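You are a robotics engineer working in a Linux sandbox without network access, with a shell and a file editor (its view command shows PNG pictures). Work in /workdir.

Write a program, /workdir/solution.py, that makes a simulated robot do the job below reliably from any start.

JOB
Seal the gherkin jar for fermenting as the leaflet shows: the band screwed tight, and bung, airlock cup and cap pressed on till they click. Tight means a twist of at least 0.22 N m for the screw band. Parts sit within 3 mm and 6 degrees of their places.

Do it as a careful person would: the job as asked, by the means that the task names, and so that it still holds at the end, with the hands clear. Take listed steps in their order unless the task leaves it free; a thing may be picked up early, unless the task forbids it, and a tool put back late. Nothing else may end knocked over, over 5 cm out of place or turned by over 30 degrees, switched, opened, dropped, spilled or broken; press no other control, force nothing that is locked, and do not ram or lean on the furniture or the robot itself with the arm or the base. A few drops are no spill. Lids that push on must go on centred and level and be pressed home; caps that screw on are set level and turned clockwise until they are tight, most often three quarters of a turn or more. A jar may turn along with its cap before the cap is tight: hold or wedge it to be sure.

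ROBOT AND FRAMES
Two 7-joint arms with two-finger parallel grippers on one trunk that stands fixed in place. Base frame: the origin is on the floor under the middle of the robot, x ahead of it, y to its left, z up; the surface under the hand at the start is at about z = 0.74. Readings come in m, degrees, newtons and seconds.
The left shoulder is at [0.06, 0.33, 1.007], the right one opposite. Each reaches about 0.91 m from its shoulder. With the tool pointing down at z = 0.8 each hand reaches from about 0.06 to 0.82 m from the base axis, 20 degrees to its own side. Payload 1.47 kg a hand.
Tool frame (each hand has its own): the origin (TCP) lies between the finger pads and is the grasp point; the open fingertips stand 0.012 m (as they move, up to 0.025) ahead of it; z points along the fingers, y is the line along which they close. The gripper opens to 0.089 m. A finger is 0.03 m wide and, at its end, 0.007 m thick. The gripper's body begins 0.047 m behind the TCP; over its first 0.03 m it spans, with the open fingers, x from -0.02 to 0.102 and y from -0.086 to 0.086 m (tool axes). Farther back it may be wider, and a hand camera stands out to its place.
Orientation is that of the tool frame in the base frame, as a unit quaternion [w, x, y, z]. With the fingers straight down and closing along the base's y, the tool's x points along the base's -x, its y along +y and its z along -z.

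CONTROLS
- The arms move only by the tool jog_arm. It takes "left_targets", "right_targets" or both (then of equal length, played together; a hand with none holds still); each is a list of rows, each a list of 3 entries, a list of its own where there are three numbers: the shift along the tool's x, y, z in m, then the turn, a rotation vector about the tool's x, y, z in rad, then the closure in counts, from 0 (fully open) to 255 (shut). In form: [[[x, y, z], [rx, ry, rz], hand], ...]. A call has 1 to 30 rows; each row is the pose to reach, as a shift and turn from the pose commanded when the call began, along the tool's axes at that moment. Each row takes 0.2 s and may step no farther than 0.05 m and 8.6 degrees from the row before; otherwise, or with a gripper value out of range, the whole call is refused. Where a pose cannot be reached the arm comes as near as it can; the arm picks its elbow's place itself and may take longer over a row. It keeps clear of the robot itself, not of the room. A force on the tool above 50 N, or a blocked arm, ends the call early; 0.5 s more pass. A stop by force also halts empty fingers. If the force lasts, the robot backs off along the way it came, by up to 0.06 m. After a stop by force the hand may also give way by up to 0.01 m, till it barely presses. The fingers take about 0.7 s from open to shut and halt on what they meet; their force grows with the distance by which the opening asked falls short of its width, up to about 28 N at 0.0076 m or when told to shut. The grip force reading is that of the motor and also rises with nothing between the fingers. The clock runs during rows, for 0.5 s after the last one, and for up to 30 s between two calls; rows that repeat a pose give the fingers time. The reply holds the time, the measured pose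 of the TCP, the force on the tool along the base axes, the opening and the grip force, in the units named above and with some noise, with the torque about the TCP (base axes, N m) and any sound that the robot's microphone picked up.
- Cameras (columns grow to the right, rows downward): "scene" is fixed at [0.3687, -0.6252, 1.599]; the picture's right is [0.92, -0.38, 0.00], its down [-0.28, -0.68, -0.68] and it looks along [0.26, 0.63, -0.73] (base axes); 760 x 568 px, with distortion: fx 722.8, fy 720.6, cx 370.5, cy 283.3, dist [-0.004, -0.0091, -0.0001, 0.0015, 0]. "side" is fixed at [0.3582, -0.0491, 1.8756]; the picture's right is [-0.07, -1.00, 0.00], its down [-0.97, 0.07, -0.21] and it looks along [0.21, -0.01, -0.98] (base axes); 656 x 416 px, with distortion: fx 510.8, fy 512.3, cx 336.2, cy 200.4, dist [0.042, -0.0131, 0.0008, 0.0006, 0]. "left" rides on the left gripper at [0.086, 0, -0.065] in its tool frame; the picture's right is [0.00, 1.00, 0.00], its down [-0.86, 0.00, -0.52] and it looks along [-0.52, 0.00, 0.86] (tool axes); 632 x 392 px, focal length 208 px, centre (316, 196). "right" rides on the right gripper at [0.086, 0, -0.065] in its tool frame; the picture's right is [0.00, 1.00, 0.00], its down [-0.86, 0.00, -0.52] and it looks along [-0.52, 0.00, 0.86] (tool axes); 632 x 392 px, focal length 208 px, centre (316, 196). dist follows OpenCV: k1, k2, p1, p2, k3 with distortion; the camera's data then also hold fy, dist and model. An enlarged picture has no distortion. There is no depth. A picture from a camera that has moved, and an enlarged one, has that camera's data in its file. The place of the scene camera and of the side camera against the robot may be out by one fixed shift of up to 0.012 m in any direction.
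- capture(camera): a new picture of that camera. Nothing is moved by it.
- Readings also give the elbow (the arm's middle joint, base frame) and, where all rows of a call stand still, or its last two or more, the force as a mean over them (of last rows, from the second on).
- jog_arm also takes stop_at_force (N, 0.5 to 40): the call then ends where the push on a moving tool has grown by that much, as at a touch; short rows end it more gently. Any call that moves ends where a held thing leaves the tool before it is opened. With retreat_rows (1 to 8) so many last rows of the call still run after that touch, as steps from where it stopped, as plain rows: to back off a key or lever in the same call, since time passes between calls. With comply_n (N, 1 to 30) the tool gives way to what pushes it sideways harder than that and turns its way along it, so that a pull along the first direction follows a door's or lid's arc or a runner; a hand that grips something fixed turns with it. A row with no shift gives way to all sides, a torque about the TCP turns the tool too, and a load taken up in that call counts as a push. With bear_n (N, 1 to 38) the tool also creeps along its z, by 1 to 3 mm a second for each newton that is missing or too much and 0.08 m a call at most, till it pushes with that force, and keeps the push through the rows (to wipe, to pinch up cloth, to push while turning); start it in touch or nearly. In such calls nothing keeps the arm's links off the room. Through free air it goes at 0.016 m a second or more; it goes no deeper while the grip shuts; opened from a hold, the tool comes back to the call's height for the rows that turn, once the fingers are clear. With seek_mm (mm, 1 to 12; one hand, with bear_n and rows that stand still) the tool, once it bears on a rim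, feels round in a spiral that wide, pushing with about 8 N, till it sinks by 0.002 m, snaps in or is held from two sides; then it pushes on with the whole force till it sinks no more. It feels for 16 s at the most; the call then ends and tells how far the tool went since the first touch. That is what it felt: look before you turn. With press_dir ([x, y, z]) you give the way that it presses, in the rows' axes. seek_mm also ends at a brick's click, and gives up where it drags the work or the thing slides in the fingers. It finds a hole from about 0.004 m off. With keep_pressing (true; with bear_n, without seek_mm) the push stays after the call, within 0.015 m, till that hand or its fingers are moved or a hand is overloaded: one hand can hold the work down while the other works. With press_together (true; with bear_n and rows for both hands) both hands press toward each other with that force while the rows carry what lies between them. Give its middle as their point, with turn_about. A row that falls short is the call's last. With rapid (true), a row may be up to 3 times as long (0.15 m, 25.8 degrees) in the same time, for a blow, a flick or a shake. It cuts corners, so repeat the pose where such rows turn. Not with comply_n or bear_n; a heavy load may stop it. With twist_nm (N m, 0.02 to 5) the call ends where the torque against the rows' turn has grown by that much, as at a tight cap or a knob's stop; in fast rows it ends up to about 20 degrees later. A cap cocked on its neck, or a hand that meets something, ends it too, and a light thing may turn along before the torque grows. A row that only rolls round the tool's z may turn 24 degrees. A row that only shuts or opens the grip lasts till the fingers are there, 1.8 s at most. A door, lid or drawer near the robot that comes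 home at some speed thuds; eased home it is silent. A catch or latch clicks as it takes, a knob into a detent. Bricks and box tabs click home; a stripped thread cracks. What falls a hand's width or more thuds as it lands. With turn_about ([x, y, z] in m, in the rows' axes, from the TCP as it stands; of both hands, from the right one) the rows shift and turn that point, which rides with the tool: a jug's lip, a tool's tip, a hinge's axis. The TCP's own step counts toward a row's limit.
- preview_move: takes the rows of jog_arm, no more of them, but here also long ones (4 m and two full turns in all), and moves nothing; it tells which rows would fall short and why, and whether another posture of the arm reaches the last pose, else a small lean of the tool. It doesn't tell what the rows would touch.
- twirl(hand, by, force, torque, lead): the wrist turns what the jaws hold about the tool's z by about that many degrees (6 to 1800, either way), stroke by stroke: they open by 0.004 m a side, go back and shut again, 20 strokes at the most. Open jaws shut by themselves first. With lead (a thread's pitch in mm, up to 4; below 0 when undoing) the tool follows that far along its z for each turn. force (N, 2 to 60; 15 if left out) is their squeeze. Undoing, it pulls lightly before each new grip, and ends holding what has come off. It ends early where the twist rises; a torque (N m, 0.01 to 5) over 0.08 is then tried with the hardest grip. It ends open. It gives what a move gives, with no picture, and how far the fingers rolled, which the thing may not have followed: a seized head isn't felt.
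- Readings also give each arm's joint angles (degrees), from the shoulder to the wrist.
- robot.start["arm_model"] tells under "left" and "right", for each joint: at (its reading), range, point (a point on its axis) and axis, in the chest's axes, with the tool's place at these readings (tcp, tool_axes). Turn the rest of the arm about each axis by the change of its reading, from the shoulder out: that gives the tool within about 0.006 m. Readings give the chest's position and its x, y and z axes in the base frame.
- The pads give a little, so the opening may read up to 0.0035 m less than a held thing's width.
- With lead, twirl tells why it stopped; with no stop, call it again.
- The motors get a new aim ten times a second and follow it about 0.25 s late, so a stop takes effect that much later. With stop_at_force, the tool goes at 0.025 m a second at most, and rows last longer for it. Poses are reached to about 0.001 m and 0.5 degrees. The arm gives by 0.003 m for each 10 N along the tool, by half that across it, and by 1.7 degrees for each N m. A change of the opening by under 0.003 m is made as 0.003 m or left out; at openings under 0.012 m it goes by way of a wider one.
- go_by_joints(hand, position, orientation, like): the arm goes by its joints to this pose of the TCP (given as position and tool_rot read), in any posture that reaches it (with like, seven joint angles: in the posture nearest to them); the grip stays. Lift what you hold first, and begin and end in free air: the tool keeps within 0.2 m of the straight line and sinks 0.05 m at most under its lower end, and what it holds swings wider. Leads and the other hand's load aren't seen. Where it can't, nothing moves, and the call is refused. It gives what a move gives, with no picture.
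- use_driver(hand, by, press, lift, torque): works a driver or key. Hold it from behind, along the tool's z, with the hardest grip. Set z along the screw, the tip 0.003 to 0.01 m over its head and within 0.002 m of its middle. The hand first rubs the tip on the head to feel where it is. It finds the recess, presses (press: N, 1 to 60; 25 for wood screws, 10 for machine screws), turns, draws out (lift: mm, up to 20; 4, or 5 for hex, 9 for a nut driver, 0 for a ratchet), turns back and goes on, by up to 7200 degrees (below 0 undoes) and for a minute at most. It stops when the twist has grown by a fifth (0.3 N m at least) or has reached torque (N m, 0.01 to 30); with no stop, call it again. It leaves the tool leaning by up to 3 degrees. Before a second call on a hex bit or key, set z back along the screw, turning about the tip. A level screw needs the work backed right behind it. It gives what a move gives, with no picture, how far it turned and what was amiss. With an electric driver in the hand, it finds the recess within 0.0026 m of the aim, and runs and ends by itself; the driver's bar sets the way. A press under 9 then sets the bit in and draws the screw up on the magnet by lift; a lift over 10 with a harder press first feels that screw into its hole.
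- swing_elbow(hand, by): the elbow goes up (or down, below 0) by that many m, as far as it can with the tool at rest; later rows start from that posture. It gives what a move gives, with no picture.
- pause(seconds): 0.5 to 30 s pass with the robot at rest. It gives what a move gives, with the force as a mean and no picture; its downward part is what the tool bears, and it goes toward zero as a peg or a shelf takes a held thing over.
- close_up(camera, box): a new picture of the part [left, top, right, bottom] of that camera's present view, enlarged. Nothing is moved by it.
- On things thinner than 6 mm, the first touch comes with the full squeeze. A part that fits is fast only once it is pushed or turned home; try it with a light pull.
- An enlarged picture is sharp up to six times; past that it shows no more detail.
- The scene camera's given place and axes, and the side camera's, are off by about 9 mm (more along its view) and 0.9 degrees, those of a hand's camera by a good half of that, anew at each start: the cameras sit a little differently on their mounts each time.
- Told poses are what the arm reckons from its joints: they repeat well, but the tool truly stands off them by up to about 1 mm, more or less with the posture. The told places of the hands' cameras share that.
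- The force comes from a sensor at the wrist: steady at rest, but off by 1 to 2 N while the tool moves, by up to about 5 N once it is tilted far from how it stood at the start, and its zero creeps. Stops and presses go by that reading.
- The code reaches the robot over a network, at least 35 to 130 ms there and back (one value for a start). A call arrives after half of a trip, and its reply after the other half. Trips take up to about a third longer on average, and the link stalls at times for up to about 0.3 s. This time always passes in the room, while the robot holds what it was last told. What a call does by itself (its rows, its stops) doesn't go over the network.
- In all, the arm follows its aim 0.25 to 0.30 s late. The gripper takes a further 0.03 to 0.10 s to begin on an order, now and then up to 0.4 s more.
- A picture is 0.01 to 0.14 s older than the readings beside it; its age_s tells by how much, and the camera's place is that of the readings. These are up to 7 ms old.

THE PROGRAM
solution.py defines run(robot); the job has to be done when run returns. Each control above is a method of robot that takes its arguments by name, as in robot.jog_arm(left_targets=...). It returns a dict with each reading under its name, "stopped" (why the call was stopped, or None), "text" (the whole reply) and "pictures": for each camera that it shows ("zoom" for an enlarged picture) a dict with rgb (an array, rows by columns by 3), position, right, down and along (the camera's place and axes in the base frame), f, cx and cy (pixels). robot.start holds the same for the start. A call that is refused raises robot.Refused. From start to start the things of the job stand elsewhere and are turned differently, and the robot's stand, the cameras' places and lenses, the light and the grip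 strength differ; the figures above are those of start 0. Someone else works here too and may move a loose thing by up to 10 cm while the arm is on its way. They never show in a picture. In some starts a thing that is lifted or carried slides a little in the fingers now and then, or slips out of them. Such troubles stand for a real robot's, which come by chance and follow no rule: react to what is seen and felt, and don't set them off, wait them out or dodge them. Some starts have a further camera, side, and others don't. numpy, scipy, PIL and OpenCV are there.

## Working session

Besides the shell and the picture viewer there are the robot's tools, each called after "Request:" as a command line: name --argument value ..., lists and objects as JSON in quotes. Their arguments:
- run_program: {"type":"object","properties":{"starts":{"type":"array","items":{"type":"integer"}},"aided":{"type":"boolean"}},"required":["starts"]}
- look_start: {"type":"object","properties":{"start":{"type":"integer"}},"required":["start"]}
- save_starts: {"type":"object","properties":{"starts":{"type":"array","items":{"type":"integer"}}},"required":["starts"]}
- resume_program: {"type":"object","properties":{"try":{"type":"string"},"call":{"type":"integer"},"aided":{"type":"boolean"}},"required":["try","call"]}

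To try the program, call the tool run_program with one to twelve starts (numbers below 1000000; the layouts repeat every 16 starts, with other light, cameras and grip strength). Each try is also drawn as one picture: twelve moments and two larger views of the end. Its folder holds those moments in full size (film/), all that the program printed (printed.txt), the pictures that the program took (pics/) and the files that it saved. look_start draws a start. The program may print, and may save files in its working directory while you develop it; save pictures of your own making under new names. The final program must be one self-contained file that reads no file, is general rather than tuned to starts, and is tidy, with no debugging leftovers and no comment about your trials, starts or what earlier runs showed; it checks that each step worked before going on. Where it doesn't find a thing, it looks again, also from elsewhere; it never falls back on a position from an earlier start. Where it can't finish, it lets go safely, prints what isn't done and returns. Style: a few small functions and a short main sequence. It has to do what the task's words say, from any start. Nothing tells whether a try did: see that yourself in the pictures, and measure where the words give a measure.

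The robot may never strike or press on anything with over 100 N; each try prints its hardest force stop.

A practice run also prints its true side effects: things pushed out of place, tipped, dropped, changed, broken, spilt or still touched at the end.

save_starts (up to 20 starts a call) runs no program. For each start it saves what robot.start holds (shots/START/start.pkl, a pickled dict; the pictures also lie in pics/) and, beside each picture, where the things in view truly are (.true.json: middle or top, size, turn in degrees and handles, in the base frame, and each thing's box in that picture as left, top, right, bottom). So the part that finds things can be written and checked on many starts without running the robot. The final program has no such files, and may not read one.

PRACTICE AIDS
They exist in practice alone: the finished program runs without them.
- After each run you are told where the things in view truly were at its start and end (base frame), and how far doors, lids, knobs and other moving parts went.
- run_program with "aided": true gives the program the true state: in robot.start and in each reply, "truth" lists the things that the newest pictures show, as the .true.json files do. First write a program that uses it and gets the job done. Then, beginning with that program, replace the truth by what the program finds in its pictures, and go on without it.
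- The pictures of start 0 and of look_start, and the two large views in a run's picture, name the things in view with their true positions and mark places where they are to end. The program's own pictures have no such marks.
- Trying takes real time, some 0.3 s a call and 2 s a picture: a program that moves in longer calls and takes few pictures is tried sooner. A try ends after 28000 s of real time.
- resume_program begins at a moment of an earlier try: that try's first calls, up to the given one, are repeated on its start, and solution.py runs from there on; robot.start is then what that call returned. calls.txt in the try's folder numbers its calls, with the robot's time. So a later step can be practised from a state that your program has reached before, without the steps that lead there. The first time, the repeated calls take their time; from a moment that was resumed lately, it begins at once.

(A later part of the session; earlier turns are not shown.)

```bash
cd /workdir && cat src/b_vision.py src/c_arm.py
```

```text
# ---------------------------------------------------------------- fitting outlines to pictures

CAMERA_MOUNT = shift([0.086, 0, -0.065]) @ turn(-31.12 * DEG * Y) @ turn(90 * DEG * Z)
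FOCAL, FRAME = 207.7, np.array([632, 392])
DIRECTIONS = 12


class View:
    """A hand camera's picture, with the poses of that camera and its hand."""

    def __init__(self, picture, hand, mount, gap):
        self.rgb = picture["rgb"].astype(np.float32)
        self.f, self.centre = picture["f"], np.array([picture["cx"], picture["cy"]]) - 0.5
        self.hand, self.pose, self.gap = hand, hand @ mount, gap

    def from_hand(self):
        """The same view, with the tool frame in place of the base frame."""
        view = copy(self)
        view.hand, view.pose = np.eye(4), inverse(self.hand) @ self.pose
        return view

    def project(self, points):
        v = (points - origin(self.pose)) @ self.pose[:3, :3]
        return v[..., :2] / np.maximum(v[..., 2:], 0.005) * self.f + self.centre

    def scale(self, point):
        """Pixels per metre at that point."""
        return self.f / max((point - origin(self.pose)) @ axis(self.pose), 0.02)

    def shows(self, points):
        """Which points lie in the picture and not behind the hand."""
        uv = self.project(points)
        seen = np.all((uv > 2) & (uv < FRAME - 3), -1)
        eye, local = apply(inverse(self.hand), origin(self.pose)), apply(inverse(self.hand), points)
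        for low, high in hand_boxes(self.gap)[:10]:
            a, b = (low - eye) / (local - eye + 1e-12), (high - eye) / (local - eye + 1e-12)
            enter, leave = np.minimum(a, b).max(-1), np.maximum(a, b).min(-1)
            seen &= (enter > leave) | (enter > 1) | (leave < 0)
        return seen

    @cached_property
    def edges(self):
        """Edge points to a fraction of a pixel, their normals' angles and their strengths (0 to 1)."""
        gx, gy = (ndimage.gaussian_filter(self.rgb, (1.1, 1.1, 0), order) for order in ((0, 1, 0), (1, 0, 0)))
        a, b = (gx * gx - gy * gy).sum(2), 2 * (gx * gy).sum(2)
        power = np.sqrt(np.hypot(a, b))
        floor = max(1.5, 2.5 * np.percentile(power, 35))
        v, u = np.nonzero(power > floor)
        normal, here = np.arctan2(b[v, u], a[v, u]) / 2, power[v, u]
        du, dv = np.cos(normal), np.sin(normal)
        before, after = (ndimage.map_coordinates(power, [v + k * dv, u + k * du], order=1) for k in (-1, 1))
        ridge = (here > before) & (here > after)
        step = 0.5 * (before - after) / np.minimum(before - 2 * here + after, -1e-6)
        return np.c_[u + step * du, v + step * dv][ridge], normal[ridge], np.minimum(here[ridge] / (2.5 * floor), 1)

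    @cached_property
    def edge_tree(self):
        uv, normal, strength = self.edges
        return cKDTree(edge_keys(uv, normal, strength))

    def edge_maps(self, blur):
        """For each direction, a map that is near 1 within about `blur` pixels of such an edge."""
        uv, normal, strength = self.edges
        u, v = np.clip(np.rint(uv), 0, FRAME - 1).astype(int).T
        maps = np.zeros((DIRECTIONS, *FRAME[::-1]), np.float32)
        for k, (least, worth) in product(range(DIRECTIONS), ((0.55, 0.6), (0.99, 1))):
            chosen = (np.cos(2 * (normal - k * np.pi / DIRECTIONS)) > 0.82) & (strength > least)
            empty = np.ones(FRAME[::-1], np.uint8)
            empty[v[chosen], u[chosen]] = 0
            distance = cv2.distanceTransform(empty, cv2.DIST_L2, 3)
            maps[k] = np.maximum(maps[k], worth / (1 + (np.minimum(distance, 99) / blur) ** 2))
        return maps


def edge_keys(uv, normal, strength):
    return np.c_[uv, 4 * np.cos(2 * normal), 4 * np.sin(2 * normal), 3 * (1 - strength)]


def outline(name, eye, spacing):
    """Points and tangents of the rims and contours of a part that show from `eye` (part frame)."""
    corners = np.array(PROFILES[name]) * MM
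    sides = np.roll(corners, -1, 0) - corners
    normals = unit(sides)[:, ::-1] * [1, -1]
    far, bearing = np.hypot(*eye[:2]), np.arctan2(eye[1], eye[0])
    points, tangents = [], []
    for (r, z), side, normal, previous in zip(corners, sides, normals, np.roll(normals, 1, 0)):
        a = np.linspace(0, 2 * np.pi, int(2 * np.pi * r / spacing), endpoint=False)
        sight = np.c_[far * np.cos(a - bearing) - r, np.full(len(a), eye[2] - z)]
        front, back = sight @ normal > 0, sight @ previous > 0
        a = a[front != back if normal @ previous > 0.74 else front | back]
        points.append(np.c_[r * np.cos(a), r * np.sin(a), np.full(len(a), z)])
        tangents.append(np.c_[-np.sin(a), np.cos(a), 0 * a])
        grazing = (normal[0] * r - normal[1] * (eye[2] - z)) / (normal[0] * far + 1e-12)
        if abs(grazing) < 1 and normal[0] > 0:
            count = int(norm(side) * np.sqrt(1 - grazing ** 2) * far / norm(eye - Z * z) / spacing)
            steps = (np.arange(count)[:, None] + 0.5) / max(count, 1)
            for a in bearing + np.arccos(grazing) * np.array([-1, 1]):
                plane = np.array([[np.cos(a), np.sin(a), 0], Z])
                points.append(((r, z) + steps * side) @ plane)
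                tangents.append(np.tile(unit(side) @ plane, (count, 1)))
    points, tangents = np.concatenate(points), np.concatenate(tangents)
    lengths = np.geomspace(0.8 * MM, np.hypot(*size(name) * [2, 1]), 60)
    seen = part_distance(name, points[:, None] + unit(eye - points)[:, None] * lengths[:, None]).min(1) > -0.3 * MM
    return points[seen], tangents[seen]


def part_model(name, coarse=1):
    """A function that gives the part's edges that a view shows when the part has a certain pose."""
    def model(view, pose):
        spacing = coarse * np.hypot(*size(name)) / 16
        points, tangents = outline(name, apply(inverse(pose), origin(view.pose)), spacing)
        points, tangents = apply(pose, points), tangents @ pose[:3, :3].T
        seen = view.shows(points)
        return points[seen], tangents[seen]
    return model


def drawn(view, points, tangents):
    """Where edge points fall in a view, and the angles of their normals there."""
    uv = view.project(points)
    along = view.project(points + 1e-5 * tangents) - uv
    return uv, np.arctan2(along[:, 0], -along[:, 1])


def match(view, points, tangents):
    """For each point the normal, the offset along it to the nearest like edge, and how unlike that is."""
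    uv, normal = drawn(view, points, tangents)
    distance, nearest = view.edge_tree.query(edge_keys(uv, normal, np.ones(len(uv))))
    normal = np.c_[np.cos(normal), np.sin(normal)]
    offset = ((view.edges[0][nearest] - uv) * normal).sum(1)
    return normal, offset, np.sqrt(np.maximum(distance ** 2 - offset ** 2, 0))


@dataclass
class Fit:
    pose: np.ndarray
    score: float  # edge points found, less a share of those looked for
    share: float  # of the edge points looked for, the share found


def refine(model, views, pose, free=np.eye(6), widths=(3, 2, 1.5, 1, 1, 0.7, 0.7)):
    """Pull a model onto the views' edges. `free` spans the allowed shifts and turns (base axes)."""
    for width in widths:
        normal_matrix, pull, found, count = np.diag([1e6] * 3 + [1e3] * 3), np.zeros(6), 0, 0
        for view in views:
            points, tangents = model(view, pose)
            normal, offset, unlike = match(view, points, tangents)
            uv = view.project(points)
            slope = np.stack([((view.project(points + 1e-5 * e) - uv) * normal).sum(1) for e in (X, Y, Z)], 1) / 1e-5
            slope = np.c_[slope, np.cross(points - origin(pose), slope)]
            like = 1 / (1 + (unlike / (1.5 + width)) ** 4)
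            weight = like / (1 + (offset / width) ** 2) ** 1.5
            normal_matrix += slope.T * weight @ slope
            pull += slope.T @ (weight * offset)
            found, count = found + (like / (1 + (offset / 1.3) ** 4)).sum(), count + len(points)
        step = free.T @ np.linalg.solve(free @ normal_matrix @ free.T, free @ pull)
        pose = shift(step[:3]) @ turn(step[3:], origin(pose)) @ pose
    return Fit(pose, found - 0.4 * count, found / max(count, 20))


def scan(model, views, poses, shifts, blur, keep):
    """Try each pose at each shift against the views' edges; the `keep` best poses, shifted."""
    scores = np.zeros((len(poses), len(shifts)))
    for view in views:
        edge_maps = view.edge_maps(max(blur * view.scale(origin(poses[0])), 1.5)).ravel()
        moves = (shifts @ view.pose[:3, :3]).T.astype(np.float32)
        for pose, score in zip(poses, scores):
            points, tangents = model(view, pose)
            x, y, depth = apply(inverse(view.pose), points).T.astype(np.float32)[:, None].copy() + moves[..., None]
            u, v = (np.clip(k / depth * view.f + float(c + 0.5), 0, float(n - 1)).astype(np.int32)
                    for k, c, n in zip((x, y), view.centre, FRAME))
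            layer = np.rint(drawn(view, points, tangents)[1] / np.pi * DIRECTIONS).astype(np.int32) % DIRECTIONS
            score += edge_maps[(layer * int(FRAME[1]) + v) * int(FRAME[0]) + u].sum(1) - 0.4 * len(points)
    return [shift(shifts[scores[k].argmax()]) @ poses[k] for k in np.argsort(-scores.max(1))[:keep]]


def sheet_model(length, width):
    """The model of a rectangle that lies about the origin in the x-y plane."""
    corners = np.array([[1, 1, 0], [-1, 1, 0], [-1, -1, 0], [1, -1, 0]]) * [length / 2, width / 2, 0]
    sides = np.roll(corners, -1, 0) - corners
    points = (corners + sides * np.linspace(0.02, 0.98, 20)[:, None, None]).reshape(-1, 3)
    return lambda view, pose: (apply(pose, points), np.tile(unit(sides), (20, 1)) @ pose[:3, :3].T)


def fit_part(name, views, poses, shifts, keep=3, free=np.eye(6), blur=1.2 * MM):
    starts = scan(part_model(name, 2), views, poses, shifts, blur, keep)
    return max((refine(part_model(name), views, pose, free) for pose in starts), key=lambda fit: fit.score)




# ---------------------------------------------------------------- moving an arm

DOWN = turn(np.pi * X)
ARM_LENGTH = 0.638  # the most that is asked from shoulder to wrist
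ELBOW_UP = [0, -25, 0, 125, 0, 80, 0]

# Edges of a finger that its hand's camera sees: both ends in mm (y from the pad, z from the tip), points.
FINGER_EDGES = [((-11, 0.2, -1.3), (9, 0.2, -1.24), 10), ((-14.9, 0.2, -33), (-14.88, 0.2, -6), 14),
                ((15.9, 7.1, -11), (15.9, 7.1, -5), 4), ((14.2, 3, -0.67), (14.2, 6, -0.67), 4),
                ((8, 14.03, -28), (8, 13.85, -15), 6)]


class Trouble(Exception):
    """A step went wrong; the message says how."""


class Arm:
    def __init__(self, robot, side):
        self.robot, self.side = robot, side
        self.sign = 1 if side == "left" else -1
        self.shoulder = np.array([0.06, 0.33 * self.sign, 1.007])
        self.rest = shift([0.35, 0.43 * self.sign, 1.08]) @ DOWN
        self.mount, self.closure = CAMERA_MOUNT, 0
        self.read(robot.pause(seconds=0.5))

    def read(self, reply):
        position, rotation, self.force, self.torque, self.gap = (
            np.array(reply[f"{self.side}_{key}"]) for key in ("position", "tool_rot", "wrist_force", "ft_torque", "finger_gap"))
        self.pose = shift(position) @ turn(Rotation.from_quat(np.roll(rotation, -1)).as_rotvec())
        self.text, self.stopped = reply["text"], reply["stopped"]

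    def rows(self, poses):
        """Poses as rows for this hand, reckoned from where it now stands."""
        steps = [inverse(self.pose) @ pose for pose in poses]
        return {f"{self.side}_targets": [[origin(step).tolist(), turn_vector(step).tolist(), self.closure] for step in steps]}

    def jog(self, poses, **options):
        self.read(self.robot.jog_arm(**self.rows(poses), **options))

    def lean_and_twist(self, pose):
        """The tool's lean from straight down, and its twist from where the last joint reads zero."""
        lean, out = swing(-Z, axis(pose)), origin(pose) - self.shoulder
        ahead = turn(-lean)[:3, :3] @ pose[:3, 0]
        bearing = np.arctan2(out[1], out[0])
        return lean, (np.arctan2(ahead[1], ahead[0]) - bearing + np.pi) % (2 * np.pi) - np.pi, bearing

    def wrist(self, pose):
        flange = origin(pose) - 0.247 * axis(pose)
        return flange - 0.076 * unit(np.cross(axis(pose), np.cross(flange - self.shoulder, axis(pose))))

    def spans(self, pose):
        return norm(self.wrist(pose) - self.shoulder) < ARM_LENGTH

    def leaned(self, pose):
        """The pose, with the tool leaning outward as much as the arm needs to get there."""
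        across = np.cross(unit((origin(pose) - self.shoulder) * [1, 1, 0]), Z)
        poses = [turn(lean * DEG * across, origin(pose)) @ pose for lean in range(0, 61, 3)]
        return next(filter(self.spans, poses), poses[-1])

    def path(self, start, end, step=0.04):
        """Poses from one to the other, turning the way round that the wrist allows."""
        ends = []
        for pose in (start, end):
            lean, twist, bearing = self.lean_and_twist(pose)
            ends.append(np.r_[origin(pose), lean, twist + bearing])
        change = ends[1] - ends[0]
        count = int(max(norm(change[:3]) / step, (norm(change[3:6]) + abs(change[6])) / 0.145)) + 1
        return [shift(v[:3]) @ turn(v[3:6]) @ turn(v[6] * Z) @ DOWN for v in np.linspace(*ends, count + 1)[1:]]

    def route(self, stops, step=0.04):
        return [pose for start, end in zip(stops, stops[1:]) for pose in self.path(start, end, step)]

    def can_move(self, *targets):
        poses = self.route([self.pose, *targets])
        stops = [k for k, pose in enumerate(poses) if any(np.allclose(pose, target, atol=1e-5) for target in targets)]
        chosen = np.union1d(stops, np.linspace(0, len(poses) - 1, 30 - len(stops)).astype(int))
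        return "every row is in reach" in self.robot.preview_move(**self.rows([poses[k] for k in chosen]))["text"]

    def move(self, *targets, step=0.04):
        """Go through free air by way of these poses."""
        poses = self.route([self.pose, *targets], step)
        for first in range(0, len(poses), 30):
            self.jog(poses[first:first + 30])
            if self.stopped or "out of reach" in self.text:
                raise Trouble(f"the {self.side} arm fell short ({self.stopped or 'out of reach'})")

    def settle(self, target):
        """Go to a pose and take out what error is left."""
        for _ in range(4):
            self.move(target, step=0.02)
            if norm(origin(self.pose) - origin(target)) < 0.25 * MM:
                return

    def touch(self, target, force=3, step=3 * MM):
        """Creep toward a pose; tells whether something was met on the way."""
        self.jog(self.path(self.pose, target, max(step, norm(origin(target) - origin(self.pose)) / 29)), stop_at_force=force)
        return self.stopped is not None

    def grip(self, gap):
        self.closure = int(np.clip(round((89.8 - gap / MM) / 0.355), 0, 255))
        self.jog([self.pose] * 2)

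    def home(self):
        orientation = np.roll(Rotation.from_matrix(self.rest[:3, :3]).as_quat(), 1)
        self.read(self.robot.go_by_joints(hand=self.side, position=origin(self.rest).tolist(),
                                          orientation=orientation.tolist(), like=ELBOW_UP))

    def park(self):
        if norm(origin(self.pose) - origin(self.rest)) > 0.01:
            self.move(self.rest)
            self.home()

    def picture(self, box=None):
        if box is None:
            picture = self.robot.capture(camera=self.side)["pictures"][self.side]
        else:
            picture = self.robot.close_up(camera=self.side, box=[float(edge) for edge in box])["pictures"]["zoom"]
        camera = Rotation.from_matrix(np.c_[picture["right"], picture["down"], picture["along"]])
        hand = shift(origin(self.pose)) @ turn(camera.as_rotvec()) @ turn(-turn_vector(CAMERA_MOUNT))
        return View(picture, hand, self.mount, float(self.gap))

    def look(self, point, radius):
        """An enlarged view of the ball of that radius about the point."""
        x, y, depth = apply(inverse(self.pose @ self.mount), point)
        half = FRAME / 2 * np.clip(2 * FOCAL * radius * norm([x, y, depth]) / depth ** 2 / FRAME[1], 1 / 5, 1)
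        centre = np.clip(FRAME / 2 + FOCAL * np.array([x, y]) / depth, half, FRAME - half)
        return self.picture([*(centre - half), *(centre + half)])

    def calibrate(self):
        """Find how the hand's camera sits on its mount, from its view of the fingers against the table."""
        for place in ([0.37, 0.3, 1.05], [0.35, 0.4, 1.0], [0.4, 0.2, 1.05]):
            self.move(shift(np.multiply(place, [1, self.sign, 1])) @ DOWN @ turn(48 * DEG * Y))
            views = []
            for gap in (17, 37, 58, 90):
                self.grip(gap * MM)
                views.append(self.picture([180, 190, 452, 359]).from_hand())
            start, = scan(finger_model, views, [np.eye(4)], lattice(*[span(17 * MM, MM)] * 3), MM, 1)
            fit = refine(finger_model, views, start, widths=(6, 6, 4, 4, 3, 2, 1.5, 1, 1, 1))
            if fit.share > 0.75:
                self.mount = inverse(fit.pose) @ self.mount
                return
        raise Trouble(f"the {self.side} camera doesn't show the fingers")


def finger_model(view, pose):
    points, tangents = [], []
    for (first, last, count), mirror in product(FINGER_EDGES, ([1, 1, 1], [1, -1, 1])):
        points.extend((np.linspace(first, last, count) * MM + [0, view.gap / 2, fingertip(view.gap)]) * mirror)
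        tangents.extend([unit(np.subtract(last, first)) * mirror] * count)
    return apply(pose, points), tangents @ pose[:3, :3].T
```

```bash
cd /workdir && cat src/d_scene.py src/e_plan.py src/f_steps.py
```

```text
# ---------------------------------------------------------------- what is where

PEGS = [(0.035, -0.13, 0.016), (0.035, -0.23, 0.007), (-0.07, -0.13, 0.007)]  # their tops, from the board's middle
SHIFTS, UPRIGHT = np.eye(6)[:3], np.eye(6)[[0, 1, 5]]

BEARINGS = [(-35, 35, -85, 85, -60, 60, 0, -120, 120), (-100, 10, 100, -20, 60, -60)]
SURE = dict.fromkeys(KINDS, 0.55) | {"jar": 0.45, "cup": 0.5, "weight": 0.5}  # share of edges that proves a part

# Mean and spread of log(red / green), log(green / blue) and log(brightness), taking the board as grey.
COLOURS = {
    "jar": [(0, 0.52, -0.94), (0.08, 0.15, 0.3)],
    "weight": [(-0.25, -0.17, -0.33), (0.1, 0.08, 0.3)],
    "seal": [(0.95, 0.2, -0.5), (0.3, 0.18, 0.4)],
    "lid": [(0.05, -0.02, 0.37), (0.06, 0.06, 0.14)],
    "band": [(0.3, 0.68, -0.4), (0.12, 0.16, 0.45)],
    "bung": [(0.06, 0, -1.35), (0.1, 0.1, 0.35)],
    "cup": [(-0.09, -0.13, -0.17), (0.05, 0.05, 0.25)],
    "bell": [(0.38, 1.2, -0.5), (0.15, 0.25, 0.5)],
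    "cap": [(0.98, 0.06, -0.37), (0.3, 0.18, 0.4)],
}


class Scene:
    """The arms, and the poses of the things as they were last seen."""

    def __init__(self, robot):
        self.arms = [Arm(robot, "right"), Arm(robot, "left")]
        self.board = self.leaflet = None
        self.poses, self.stack, self.overviews = {}, ["jar"], []

    def arms_for(self, point):
        return sorted(self.arms, key=lambda arm: norm(point - arm.shoulder))

    def seat(self, name):
        return self.poses["jar"] @ shift(Z * KINDS[name].seat * MM)

    def top(self):
        return BOARD + max(KINDS[name].seat * MM + size(name)[1] for name in self.stack)

    def from_leaflet(self, points):
        return box_distance(apply(inverse(self.leaflet), points), (-0.155, -0.22, -0.3), (0.16, 0.22, 0.006))

    def from_things(self, points, but=None):
        """How far points are from the things that stand on the table and the board."""
        on_board = apply(inverse(self.board), points)
        pegs = [box_distance(on_board - peg, (-0.011, -0.011, -0.02), (0.011, 0.011, 0)) for peg in PEGS]
        parts = [part_distance(name, apply(inverse(self.seat(name)), points)) if name in self.stack
                 else part_distance(name, apply(inverse(pose), points)) - 3 * MM
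                 for name, pose in self.poses.items() if name != but]
        return np.min([*pegs, *parts, self.from_leaflet(points)], 0)

    def from_all(self, points, but=None):
        board = box_distance(apply(inverse(self.board), points), (-0.133, -0.303, -1), (0.133, 0.303, 0))
        return np.min([self.from_things(points, but), board, points[..., 2] - TABLE], 0)

    def use(self, arm):
        """Make room for this arm."""
        for other in self.arms:
            if other is not arm:
                other.park()


def look_around(scene):
    """Take wide views of the table from both hands."""
    scene.overviews = []
    for arm in scene.arms:
        scene.use(arm)
        for x, y in ((0.5, 0.1), (0.68, 0.28), (0.46, 0.32)):
            arm.move(shift([x, y * arm.sign, 1.07]) @ DOWN @ turn(40 * DEG * Y))
            scene.overviews.append(arm.picture())


def find_sheet(views, length, width, guess):
    model = sheet_model(length, width)
    poses = [turn(yaw * Z, origin(guess)) @ guess for yaw in span(20 * DEG, 2 * DEG)]
    start, = scan(model, views, poses, lattice(span(0.2, 0.008), span(0.5, 0.008), [0]), 0.008, 1)
    return refine(model, views, start, UPRIGHT, widths=(6, 4, 3, 2, 1.5, 1, 1)).pose


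def colours_at(view, points):
    return cv2.remap(view.rgb, view.project(points).astype(np.float32), None, cv2.INTER_LINEAR)


def likely_places(scene, name):
    """Where the wide views show the colour of a part, the likeliest first."""
    xs, ys = span(0.33, 0.003), span(0.57, 0.003)
    grid = apply(scene.board, lattice(xs, ys, [0.055 if name == "jar" else 0.008])).reshape(len(xs), len(ys), 3)
    board = apply(scene.board, lattice(span(0.12, 0.01), span(0.29, 0.01), [0]))[None]
    mean, spread = COLOURS[name]
    likeness = np.zeros(grid.shape[:2])
    for view in scene.overviews:
        grey = np.median(colours_at(view, board)[view.shows(board)], 0)
        tint = np.log((colours_at(view, grid) / grey + 0.05) / 1.05) @ [[1, 0, 1 / 3], [-1, 1, 1 / 3], [0, -1, 1 / 3]]
        likeness += np.exp(-norm((tint - mean) / spread) ** 2 / 2) * view.shows(grid)
    likeness = ndimage.gaussian_filter(likeness * (scene.from_leaflet(grid) > 0), 0.8 * size(name)[0] / 0.003)
    peaks = (likeness == ndimage.maximum_filter(likeness, 9)) & (likeness > 0.15 * likeness.max())
    taken = [middle(other, pose) for other, pose in scene.poses.items() if other != name]
    places = grid[peaks][np.argsort(-likeness[peaks])]
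    return [place for place in places if all(norm((place - point)[:2]) > 0.025 for point in taken)][:4]


def view_pair(scene, name, point, bearings):
    """Two enlarged views of a place from above, from the first bearings that nothing stands in the way of."""
    arm = scene.arms_for(point)[0]
    scene.use(arm)
    out = point - arm.shoulder
    facing = shift([*point[:2], 1.06]) @ turn(np.arctan2(out[1], out[0]) * Z)
    tool = DOWN @ turn(40 * DEG * Y)
    poses = [arm.leaned(facing @ shift(apply(turn(bearing * DEG * Z), -0.15 * X)) @ tool) for bearing in bearings]
    poses.sort(key=lambda pose: not arm.spans(pose) or scene.from_things(
        np.linspace(point, origin(pose @ arm.mount), 40)[4:], name).min() < size(name)[0])
    views = []
    for pose in poses[:2]:
        arm.move(pose)
        views.append(arm.look(point, extent(name) + 0.02))
    return views


def ways_to_lie(name, point):
    """Poses of a part with its widest place at a point, for all directions of its axis."""
    widest = np.mean([z for r, z in PROFILES[name] if r * MM >= size(name)[0]]) * MM
    poses = []
    for tilt in np.arange(0, 21, 5) * DEG if name == "jar" else np.arange(0, 181, 15) * DEG:
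        for bearing in np.linspace(0, 2 * np.pi, int(np.sin(tilt) * max(24, extent(name) / 1.4 / MM)) + 1, endpoint=False):
            poses.append(shift(point) @ turn(bearing * Z) @ turn(tilt * Y) @ shift(-Z * widest))
    return poses


def inspect(scene, name, point, bearings):
    views = view_pair(scene, name, point, bearings)
    shifts = lattice(span(0.018, 0.003), span(0.018, 0.003), span(0.018, 0.003))
    return fit_part(name, views, ways_to_lie(name, point), shifts, keep=8, blur=1.5 * MM)


def find(scene, name):
    """Measure a part's pose: where it was, else where the wide views hint, else after a new look around."""
    known = scene.poses.pop(name, None)
    if known is not None:
        views = view_pair(scene, name, middle(name, known), BEARINGS[0])
        fit = fit_part(name, views, [known], lattice(*[span(0.006, 0.001)] * 3), keep=1)
        if fit.share > SURE[name]:
            scene.poses[name] = fit.pose
            return
        look_around(scene)
    for bearings in BEARINGS:
        for place in likely_places(scene, name):
            fit = inspect(scene, name, place, bearings)
            if fit.share > SURE[name]:
                scene.poses[name] = fit.pose
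                return
        look_around(scene)
    raise Trouble(f"the {name} is nowhere to be seen")


def survey(scene):
    for arm in scene.arms:
        arm.home()
    for arm in scene.arms:
        arm.calibrate()
    look_around(scene)
    scene.board = find_sheet(scene.overviews, 0.26, 0.6, shift([0.66, 0, BOARD]))
    scene.leaflet = find_sheet(scene.overviews, 0.297, 0.42, shift([0.9, 0, 0.874]) @ turn(-60 * DEG * Y))
    for name in ("jar", "cap", "bell", "bung", "cup", "weight", "seal", "band", "lid"):
        find(scene, name)


# ---------------------------------------------------------------- choosing a grasp

HOVER = 0.045
SPINS = [turn(spin * Z) for spin in np.arange(0, 360, 10) * DEG]


@dataclass
class Plan:
    name: str
    arm: Arm
    hold: np.ndarray  # the part's pose in the tool frame
    take: np.ndarray  # the tool's pose where it takes the part
    put: np.ndarray  # the tool's pose where it leaves it


def open_gap(name):
    return (KINDS[name].width + 11) * MM


@lru_cache(None)
def grasps(name):
    """Ways to pinch a part: (cost, degrees between tool and part's axis, tool's pose in the part's frame)."""
    kind, (radius, _) = KINDS[name], size(name)
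    line = lattice([0], [0], np.arange(kind.low, kind.high, 0.25) * MM)
    tip, found = fingertip(kind.width * MM), []
    for pitch, from_below in [*product(range(0, 121, 10), [False]), *product(range(0, 81, 10), [True])]:
        reaches = {np.interp(pitch, [0, 15, 45, 90], [-15.5, -8, 0, 9]) * MM,
                   min(radius - 2.5 * MM, 15.5 * MM) - 31 * MM * max(np.cos(pitch * DEG), 0)}
        depths = [depth for depth in (5, 6.5, 8, 9.5, 12, 14, 17, 20, 24, 30, 40) if depth < kind.high - kind.low + 9]
        for reach, depth, camera_side in product(reaches, depths, (0, np.pi) if pitch or kind.aside else (0,)):
            end = shift(Z * kind.low * MM) @ DOWN if from_below else shift(Z * kind.high * MM)
            corner = end @ shift([reach, kind.aside * MM, -depth * MM]) @ DOWN @ turn(pitch * DEG * Y)
            hand = corner @ shift([15.5 * MM, 0, -tip]) @ turn(camera_side * Z)
            x, _, z = apply(inverse(hand), line).T
            held = (abs(x) < 14.5 * MM) & (z < tip - 1.3 * MM) & (z > tip - 37 * MM)
            if held.sum() >= 14 and part_distance(name, apply(hand, hand_points(open_gap(name))[0])).min() > 0.9 * MM:
                cost = 3 * max(16 - held.sum() / 4, 0) + abs(x[held].mean()) / MM + depth / 10 + bool(camera_side) * pitch
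                found.append((cost, 180 - pitch if from_below else pitch, hand))
    return found


def backed(hand, distance):
    """The hand drawn back as straight up as its fingers can slide off a part."""
    return shift(distance * unit(Z - hand[2, 1] * hand[:3, 1])) @ hand


def aloft(scene, arm, hand):
    """The pose over this one from which the hand can travel over everything."""
    hover = backed(hand, HOVER)
    return arm.leaned(raised(hover, max(scene.top() + 0.1 - hover[2, 3], 0)))


def room(scene, arm, name, hands, gap, coarse=1):
    """For each pose of the hand, how far it and the forearm stay from everything but the named part."""
    points, margins = hand_points(gap, coarse)
    wrists = np.array([arm.wrist(hand) for hand in hands])[:, None]
    forearms = wrists + unit(arm.shoulder - wrists) * np.array([[-0.06], [0], [0.06], [0.12]])
    points = np.concatenate([[apply(hand, np.r_[points, [-0.2 * Z]]) for hand in hands], forearms], 1)
    return (scene.from_all(points, name) - np.r_[margins, 0.055, [0.07] * 4]).min(1)


def approach(scene, arm, name, pose, grasp, gap, margin):
    """The best way round the part's axis to hold it at that pose, or None."""
    hands = [hand for hand in (pose @ spin @ grasp for spin in SPINS)
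             if axis(hand)[2] < 0.2 and abs(hand[2, 1]) < 0.8 and hand[1, 3] * arm.sign > -0.25
             and abs(arm.lean_and_twist(hand)[1]) < 150 * DEG and arm.spans(backed(hand, HOVER))]
    if not hands:
        return None
    rooms = room(scene, arm, name, hands, gap, coarse=5)
    costs = [abs(arm.lean_and_twist(hand)[1]) + 4 * angle(axis(hand), -Z) + 10 * max(norm(arm.wrist(hand) - arm.shoulder), 0.55)
             - 200 * min(scene.from_things(apply(hand, hand_points(gap, 5)[0]), name).min(), 0.02) for hand in hands]
    for hand in [hands[k] for k in np.argsort(costs) if rooms[k] > margin]:
        way = [hand, *arm.route([hand, backed(hand, HOVER), aloft(scene, arm, hand)], step=0.02)]
        if arm.spans(way[-1]) and all(room(scene, arm, name, [step], gap)[0] > margin for step in way):
            return hand
    return None


def plan_move(scene, name, goal, lean=180, drop=0):
    """Find an arm and a grasp that take a part from where it lies to the goal, or None."""
    pose = scene.poses[name]
    tilts = np.array([angle(axis(pose), Z), angle(axis(goal), Z)]) / DEG

    def effort(grasp):
        leans = abs(grasp[1] - tilts)
        return grasp[0] + 3 * max(leans[0] - 35, 0) + leans[1]

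    usable = [grasp for grasp in grasps(name) if abs(grasp[1] - tilts[0]) < 65 and abs(grasp[1] - tilts[1]) < lean + 1]
    for (_, _, grasp), arm in product(sorted(usable, key=effort), scene.arms_for(origin(goal))):
        take = approach(scene, arm, name, pose, grasp, open_gap(name), 1.4 * MM)
        put = take is not None and approach(scene, arm, name, raised(goal, drop), grasp, KINDS[name].width * MM, 0.5 * MM)
        if isinstance(put, np.ndarray):
            stops = [aloft(scene, arm, take), take, aloft(scene, arm, take), aloft(scene, arm, put), put]
            scene.use(arm)
            if arm.can_move(*stops):
                return Plan(name, arm, inverse(grasp), take, raised(put, -drop))
    return None


# ---------------------------------------------------------------- taking and leaving a part

def sight(scene, arm, name, pose, hand, free=np.eye(6)):
    """Measure a part from two places near a pose of the hand."""
    spots = [hand @ shift(step) for step in (-0.05 * Y, 0.05 * Y, 0.05 * X, -0.03 * X, 0 * X)]
    spots = [arm.leaned(raised(spot, max(hand[2, 3] - spot[2, 3], 0))) for spot in spots]
    spots = [spot for spot in spots if room(scene, arm, None, arm.path(hand, spot, 0.02), round(float(arm.gap), 3)).min() > 3 * MM]
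    views = []
    for spot in spots[:2] or [hand]:
        arm.move(hand, spot)
        views.append(arm.look(middle(name, pose), extent(name) + 0.01))
    arm.move(hand)
    fit = fit_part(name, views, [pose], lattice(*[span(0.007, 0.001)] * 3), keep=1, free=free)
    if fit.share < SURE[name] - 0.1:
        raise Trouble(f"the {name} isn't where it was")
    return fit.pose


def take(scene, plan):
    name, arm, kind = plan.name, plan.arm, KINDS[plan.name]
    arm.grip(open_gap(name))
    arm.move(aloft(scene, arm, plan.take), backed(plan.take, HOVER))
    pose = plan.take @ plan.hold
    seen = sight(scene, arm, name, pose, backed(plan.take, HOVER))
    hand = shift(middle(name, seen) - middle(name, pose)) @ turn(swing(axis(pose), axis(seen)), middle(name, pose)) @ plan.take
    arm.settle(backed(hand, 0.022))
    if arm.touch(hand):
        raise Trouble(f"the fingers met something on their way to the {name}")
    arm.grip((kind.width - kind.squeeze) * MM)
    arm.move(backed(arm.pose, HOVER), step=0.01)
    check_hold(plan)
    arm.move(aloft(scene, arm, plan.take))


def check_hold(plan):
    """Measure how the part sits in the fingers."""
    name, arm = plan.name, plan.arm
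    view = arm.look(middle(name, arm.pose @ plan.hold), extent(name) + 0.012).from_hand()
    poses = [turn(pitch * Y, 0.02 * Z) @ plan.hold for pitch in span(20 * DEG, 4 * DEG)]
    free = np.eye(6) if KINDS[name].aside else np.eye(6)[[0, 2, 4]]
    fit = fit_part(name, [view], poses, lattice(span(0.006, 0.001), [0], span(0.006, 0.001)), free=free)
    if fit.share < SURE[name] - 0.1:
        raise Trouble(f"the {name} isn't in the fingers")
    plan.hold = fit.pose


def aim(plan, goal):
    """The tool's pose nearest to the planned one that has the held part at the goal."""
    hand = turn(swing(axis(plan.put @ plan.hold), axis(goal))) @ plan.put
    return shift(origin(goal) - origin(hand @ plan.hold)) @ hand


def bring_over(scene, plan):
    name, arm = plan.name, plan.arm
    below = RESTS_ON[name]
    over = arm.leaned(raised(plan.put, HOVER + 0.015 + KINDS[name].drop * MM))
    arm.move(aloft(scene, arm, plan.put), over)
    scene.poses["jar"] = raised(sight(scene, arm, below, scene.seat(below), over, SHIFTS), -KINDS[below].seat * MM)
    check_hold(plan)
    goal = scene.seat(name)
    arm.settle(raised(aim(plan, goal), scene.top() - BOARD - KINDS[name].seat * MM + 0.005))
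    return aim(plan, goal)


RESTS_ON = {"weight": "jar", "seal": "jar", "lid": "seal", "band": "lid", "bung": "lid", "cup": "bung", "bell": "cup", "cap": "cup"}
```

```bash
cd /workdir && cat mk.sh dev/dbg.py dev/x0.py dev/x3.py dev/last.py
```

```text
#!/bin/bash
cd /workdir; cat src/*.py ${1:+dev/x0.py dev/$1.py} dev/dbg.py > solution.py; python -m pyflakes solution.py 2>/dev/null | grep -v redefinition

# ---- development only
import pickle,time,traceback
np.set_printoptions(precision=4,suppress=True,linewidth=170)
_out=open('out.txt','w');_print=print
def print(*a): _print(*a,file=_out,flush=True)
LOG=[];TAG=['']
NAMES={'gherkin jar':'jar','pickle weight':'weight','rubber jar seal':'seal','holed jar lid':'lid','screw band':'band','rubber bung':'bung','airlock cup':'cup','airlock bell':'bell','airlock cap':'cap'}
_pic=Arm.picture;_read=Arm.read
def _picture(s,box=None):
    v=_pic(s,box);v.n=len(LOG);LOG.append(dict(tag=TAG[0],side=s.side,pic=dict(rgb=v.rgb.astype(np.uint8),f=v.f,cx=v.centre[0]+.5,cy=v.centre[1]+.5),hand=v.hand,mount=s.mount,gap=v.gap));return v
def _rd(s,r): _read(s,r);s.reply=r
Arm.picture=_picture;Arm.read=_rd
def say(s,tag=''):
    print(f"{s.reply['t']:.0f}",tag,s.side[0],(origin(s.pose)*1e3).round(1),'F',s.force.round(1),'T',s.torque.round(3),'gap',s.gap,s.reply[s.side+'_gripper_force'],[l.split('; the commanded')[0].replace('the force on the tool changed by as much as was asked','touch') for l in s.text.split('\n') if not l.startswith(('left_','right_','chest','t:')) and 'joints allow' not in l])
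def truth(robot):
    T={}
    for c in ('side','scene'):
        try: t=robot.capture(camera=c).get('truth') or []
        except robot.Refused: continue
        T.update({NAMES[x['name']]:x for x in t if x['name'] in NAMES})
    return T
def tsay(robot,*names):
    T=truth(robot);print('   TRUE',[(n,T[n]['centre'],T[n]['yaw'],T[n]['tilt']) for n in names if n in T])
_fp=fit_part
def fit_part(name,views,poses,shifts,**k):
    import inspect as I
    t=time.process_time();f=_fp(name,views,poses,shifts,**k);who=I.stack()[1].function
    FITS.append(dict(name=name,who=who,views=[v.n for v in views],own=bool(np.allclose(views[0].hand,np.eye(4))),poses=poses,shifts=shifts,k=k,pose=f.pose,share=f.share))
    for v in views: LOG[v.n]['tag']=f'{who[:7]} {name} {f.share:.2f}';LOG[v.n]['fit']=(name,v.hand@inverse(v.hand)@f.pose if not FITS[-1]['own'] else LOG[v.n]['hand']@f.pose)
    p0=poses[len(poses)//2];print(f'  #{views[0].n}',who,name,(middle(name,f.pose)*1e3).round(1),'d',((middle(name,f.pose)-middle(name,p0))*1e3).round(1),f'tilt {angle(axis(f.pose),Z)/DEG:.1f} da {angle(axis(f.pose),axis(p0))/DEG:.1f} sh {f.share:.2f} {time.process_time()-t:.1f}s');return f
FITS=[]
_pm=plan_move
def plan_move(scene,name,goal,*a,**k):
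    t=time.process_time();p=_pm(scene,name,goal,*a,**k)
    print('PLAN',name,origin(goal).round(3),p and f"{p.arm.side} pitch {180-angle(axis(p.hold),Z)/DEG:.0f} hold {(origin(p.hold)*1e3).round(1)} lean/twist {[(round(norm(l)/DEG),round(w/DEG)) for l,w,_ in map(p.arm.lean_and_twist,(p.take,p.put))]}",f'{time.process_time()-t:.1f}s');return p
def state(S): return dict(board=S.board,leaflet=S.leaflet,poses=dict(S.poses),stack=list(S.stack),mounts=[a.mount for a in S.arms],t=max(a.reply['t'] for a in S.arms))
STATES=[]
def restore(robot,run,i=-1):
    S=Scene(robot);d=pickle.load(open(f'/workdir/runs/{run}/fits.pkl','rb'))[1][i];S.board,S.leaflet,S.poses,S.stack=d['board'],d['leaflet'],d['poses'],d['stack']
    for a,m in zip(S.arms,d['mounts']): a.mount=m
    return S
_grip=Arm.grip
def _g(s,gap):
    _grip(s,gap)
    if s.gap>gap+.002: say(s,'grip')
Arm.grip=_g
def cnt(gap): return int(round((89.8-gap)/.355))
_run=run
def run(robot):
    try: _run(robot)
    except Exception: print(traceback.format_exc()[-700:]);_print(traceback.format_exc()[-150:])
    finally: pickle.dump(LOG,open('log.pkl','wb'));pickle.dump((FITS,STATES),open('fits.pkl','wb'))
def leave(S,P,extra=.008):
    A=P.arm;A.grip(KINDS[P.name].width*MM+extra);say(A,'opened');S.stack.append(P.name);A.move(backed(A.pose,.03),step=.01);A.move(aloft(S,A,P.put));A.park();STATES.append(state(S));tsay(A.robot,*S.stack[-2:],'jar')
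def bring(S,n):
    find(S,n);P=plan_move(S,n,S.seat(n),KINDS[n].lean,KINDS[n].drop*MM)
    try: take(S,P)
    except Trouble as e:
        print(e);P.arm.move(aloft(S,P.arm,P.take));return bring(S,n)
    say(P.arm,'taken');g=bring_over(S,P);say(P.arm,'hover');print('  goal',(origin(g)*1e3).round(1));return P,P.arm,g

def watch(S,B,z):
    J=origin(S.poses['jar']);Rr=turn(-B.sign*65*DEG*Z)@DOWN@turn(90*DEG*Y);B.move(shift(np.array([*J[:2],z])-axis(Rr)*.14-Z*.07)@Rr)
    return lambda r=.045: B.look(np.array([*J[:2],z]),r)
def trial(S,A,n,low,aside,pitch,op,cl,spin):
    t=truth(A.robot)[n];P=shift([*t['centre'][:2],t['foot_top_z'][0]]);reach=np.interp(pitch,[0,15,45],[-15.5,-8,0])*MM
    G=turn(spin*DEG*Z)@shift([reach,aside*MM,low*MM])@DOWN@turn(pitch*DEG*Y)@shift([.0155,0,-fingertip(cl*MM)])
    print('TRIAL',n,low,aside,pitch,op,cl);A.grip(op*MM);A.move(raised(P@G,.06));P=sight(S,A,n,P,raised(P@G,.06),SHIFTS);A.settle(raised(P@G,.015));A.touch(P@G);A.grip(cl*MM);say(A,'closed');TAG[0]=f'{n} {aside} {pitch} {cl}'
    h=inverse(G);A.look(middle(n,A.pose@h),.04);A.move(raised(A.pose,.02),step=.005);tsay(A.robot,n);A.robot.pause(seconds=10);tsay(A.robot,n);A.look(middle(n,A.pose@h),.04);A.touch(P@G);A.grip(op*MM);A.move(raised(A.pose,.015),step=.005);tsay(A.robot,n);A.move(raised(A.pose,.04))
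def run(robot):
    S=restore(robot,'016_start13',1);R,A=S.arms
    R.move(shift([.546,-.199,1.0])@DOWN)
    for cl in (38,35,30): trial(S,R,'cap',2,0,0,52,cl,-40)
    R.move(raised(R.pose,.2));R.park()
    A.move(shift([.52,.05,1.0])@turn(75*DEG*Z)@DOWN)
    for a in ((1.5,0,0,62,50),(1.5,0,0,62,46),(2,21,25,22,5),(4,17.5,0,26,15),(4,17.5,0,26,14)): trial(S,A,'seal',*a,100)
from lib import *
r=sorted(glob.glob('/workdir/runs/*'))[-1] if len(sys.argv)<2 or sys.argv[1]=='-' else sorted(glob.glob('/workdir/runs/'+sys.argv[1].replace('_','_start')+('' if '_' in sys.argv[1] else '*')))[0]
L=load(r.split('/')[-1]);I=range(len(L)) if len(sys.argv)<3 else eval('np.r_['+sys.argv[2]+']');I=[i%len(L) for i in I if i<len(L)];c=int(sys.argv[3]) if len(sys.argv)>3 else 7
def im(l):
    i=overlay(lv(l),part_model(l['fit'][0]),l['fit'][1]) if 'fit' in l and len(sys.argv)<5 else l['pic']['rgb']
    return i[:,100:532] if c>3 else i
mont([im(L[i]) for i in I],'m',c,min(1500//c,632),[f"{i} {L[i]['tag']}" for i in I])
```

Request:
resume_program --try "runs/016_start13" --call 126 --aided true

```text
start 13: the program ran to its end; ended at 467 s after 235 calls; force stops 0; side effects: pickle seal is still touched; picture: runs/018_start13/film.png
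truly, at the start (base frame, m): gherkin jar middle [0.625, 0.053, 0.829], turned 93.0 degrees; pickle weight middle [0.441, 0.197, 0.751], turned -146.0 degrees; rubber jar seal middle [0.524, 0.051, 0.759], turned -147.0 degrees; holed jar lid middle [0.619, -0.061, 0.764], turned -149.0 degrees; airlock bell middle [0.686, -0.207, 0.777], turned -30.0 degrees; screw band middle [0.675, 0.305, 0.763], turned -68.0 degrees; rubber bung middle [0.448, -0.129, 0.75], turned 64.0 degrees; airlock cup middle [0.734, 0.016, 0.771], turned 153.0 degrees; airlock cap middle [0.546, -0.199, 0.761], turned -54.0 degrees
truly, at the end (base frame, m): gherkin jar middle [0.647, 0.047, 0.829], turned 93.0 degrees; pickle weight middle [0.646, 0.047, 0.889], turned -156.0 degrees; rubber jar seal middle [0.527, 0.051, 0.814], turned -139.0 degrees; holed jar lid middle [0.619, -0.061, 0.764], turned -149.0 degrees; airlock bell middle [0.686, -0.207, 0.777], turned -30.0 degrees; screw band middle [0.675, 0.305, 0.763], turned -68.0 degrees; rubber bung middle [0.448, -0.129, 0.75], turned 64.0 degrees; airlock cup middle [0.735, 0.019, 0.771], turned 98.0 degrees; airlock cap middle [0.546, -0.199, 0.761], turned -54.0 degrees; pickling board middle [0.61, 0.05, 0.755], turned -90.0 degrees
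```

```bash
cd /workdir && cat runs/018*/out.txt; python dev/last.py - 0:40 8
```

```text
TRIAL cap 2 0 0 52 38
  #0 sight cap [ 546.7 -199.5  761.3] d [ 0.7 -0.5  0.3] tilt 0.0 da 0.0 sh 0.83 0.2s
210 closed r [ 545.9 -199.5  781.2] F [0.  0.  0.2] T [-0.01  0.01  0.  ] gap 0.0399 17.0 []
   TRUE [('cap', [0.546, -0.2, 0.781], -54.0, 0)]
   TRUE [('cap', [0.545, -0.2, 0.78], -54.0, 0)]
   TRUE [('cap', [0.546, -0.2, 0.761], -55.0, 0)]
TRIAL cap 2 0 0 52 35
  #4 sight cap [ 547.5 -199.9  761.9] d [1.5 0.1 0.9] tilt 0.0 da 0.0 sh 0.64 0.2s
243 grip r [ 547.9 -200.1  781.2] F [-0.1 -0.3 -0.2] T [ 0.04 -0.01  0.01] gap 0.0399 16.9 []
243 closed r [ 547.9 -200.1  781.2] F [-0.1 -0.3 -0.2] T [ 0.04 -0.01  0.01] gap 0.0399 16.9 []
   TRUE [('cap', [0.546, -0.199, 0.781], -54.0, 0)]
   TRUE [('cap', [0.546, -0.199, 0.78], -54.0, 0)]
   TRUE [('cap', [0.546, -0.199, 0.761], -54.0, 0)]
TRIAL cap 2 0 0 52 30
  #8 sight cap [ 547.  -199.4  761.1] d [ 1.  -0.4  0.1] tilt 0.0 da 0.0 sh 0.75 0.2s
276 grip r [ 546.9 -199.8  780.5] F [0.  0.  0.2] T [-0.01  0.    0.  ] gap 0.0399 24.3 []
276 closed r [ 546.9 -199.8  780.5] F [0.  0.  0.2] T [-0.01  0.    0.  ] gap 0.0399 24.3 []
   TRUE [('cap', [0.546, -0.199, 0.781], -54.0, 0)]
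   TRUE [('cap', [0.546, -0.199, 0.781], -54.0, 0)]
   TRUE [('cap', [0.546, -0.199, 0.761], -54.0, 0)]
TRIAL seal 1.5 0 0 62 50
  #12 sight seal [523.9  50.6 759.3] d [-0.1 -0.4  0.3] tilt 0.0 da 0.0 sh 0.91 0.1s
316 closed l [523.4  49.4 779.5] F [0.  0.5 0.6] T [-0.07  0.04  0.  ] gap 0.0501 0.8 []
   TRUE [('seal', [0.523, 0.051, 0.777], -147.0, 0)]
   TRUE [('seal', [0.523, 0.051, 0.777], -147.0, 0)]
   TRUE [('seal', [0.52, 0.049, 0.759], -142.0, 0)]
TRIAL seal 1.5 0 0 62 46
  #15 sight seal [519.8  48.4 759.1] d [-0.2 -0.6  0.1] tilt 0.0 da 0.0 sh 0.89 0.1s
347 closed l [520.1  48.1 779. ] F [0.  0.7 1. ] T [-0.07  0.04  0.  ] gap 0.0465 0.4 []
   TRUE [('seal', [0.52, 0.049, 0.759], -141.0, 0)]
   TRUE [('seal', [0.52, 0.049, 0.759], -141.0, 0)]
   TRUE [('seal', [0.52, 0.049, 0.759], -141.0, 0)]
TRIAL seal 2 21 25 22 5
  #18 sight seal [520.6  48.8 759.9] d [ 0.6 -0.2  0.9] tilt 0.0 da 0.0 sh 0.81 0.2s
381 grip l [500.2  43.5 785.9] F [0.4 0.5 0.4] T [-0.04  0.01  0.01] gap 0.0096 18.2 []
381 closed l [500.2  43.5 785.9] F [0.4 0.5 0.4] T [-0.04  0.01  0.01] gap 0.0096 18.2 []
   TRUE [('seal', [0.521, 0.05, 0.78], -139.0, 1)]
   TRUE [('seal', [0.52, 0.049, 0.779], -139.0, 1)]
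   TRUE [('seal', [0.521, 0.049, 0.759], -141.0, 0)]
TRIAL seal 4 17.5 0 26 15
  #22 sight seal [521.6  48.9 759.8] d [ 0.6 -0.1  0.8] tilt 0.0 da 0.0 sh 0.82 0.2s
415 closed l [504.3  45.9 783.8] F [0.2 0.6 0.2] T [-0.06  0.04  0.  ] gap 0.0156 0.7 []
   TRUE [('seal', [0.522, 0.05, 0.779], -139.0, 0)]
   TRUE [('seal', [0.522, 0.05, 0.779], -139.0, 0)]
   TRUE [('seal', [0.522, 0.05, 0.759], -140.0, 0)]
TRIAL seal 4 17.5 0 26 14
  #26 sight seal [521.4  49.4 760.1] d [-0.6 -0.6  1.1] tilt 0.0 da 0.0 sh 0.78 0.2s
448 closed l [504.5  46.  784.7] F [0.3 0.6 0.6] T [-0.05  0.07  0.  ] gap 0.0153 1.9 []
   TRUE [('seal', [0.522, 0.05, 0.779], -139.0, 0)]
   TRUE [('seal', [0.522, 0.05, 0.779], -139.0, 0)]
   TRUE [('seal', [0.527, 0.051, 0.774], -139.0, 0)]
```

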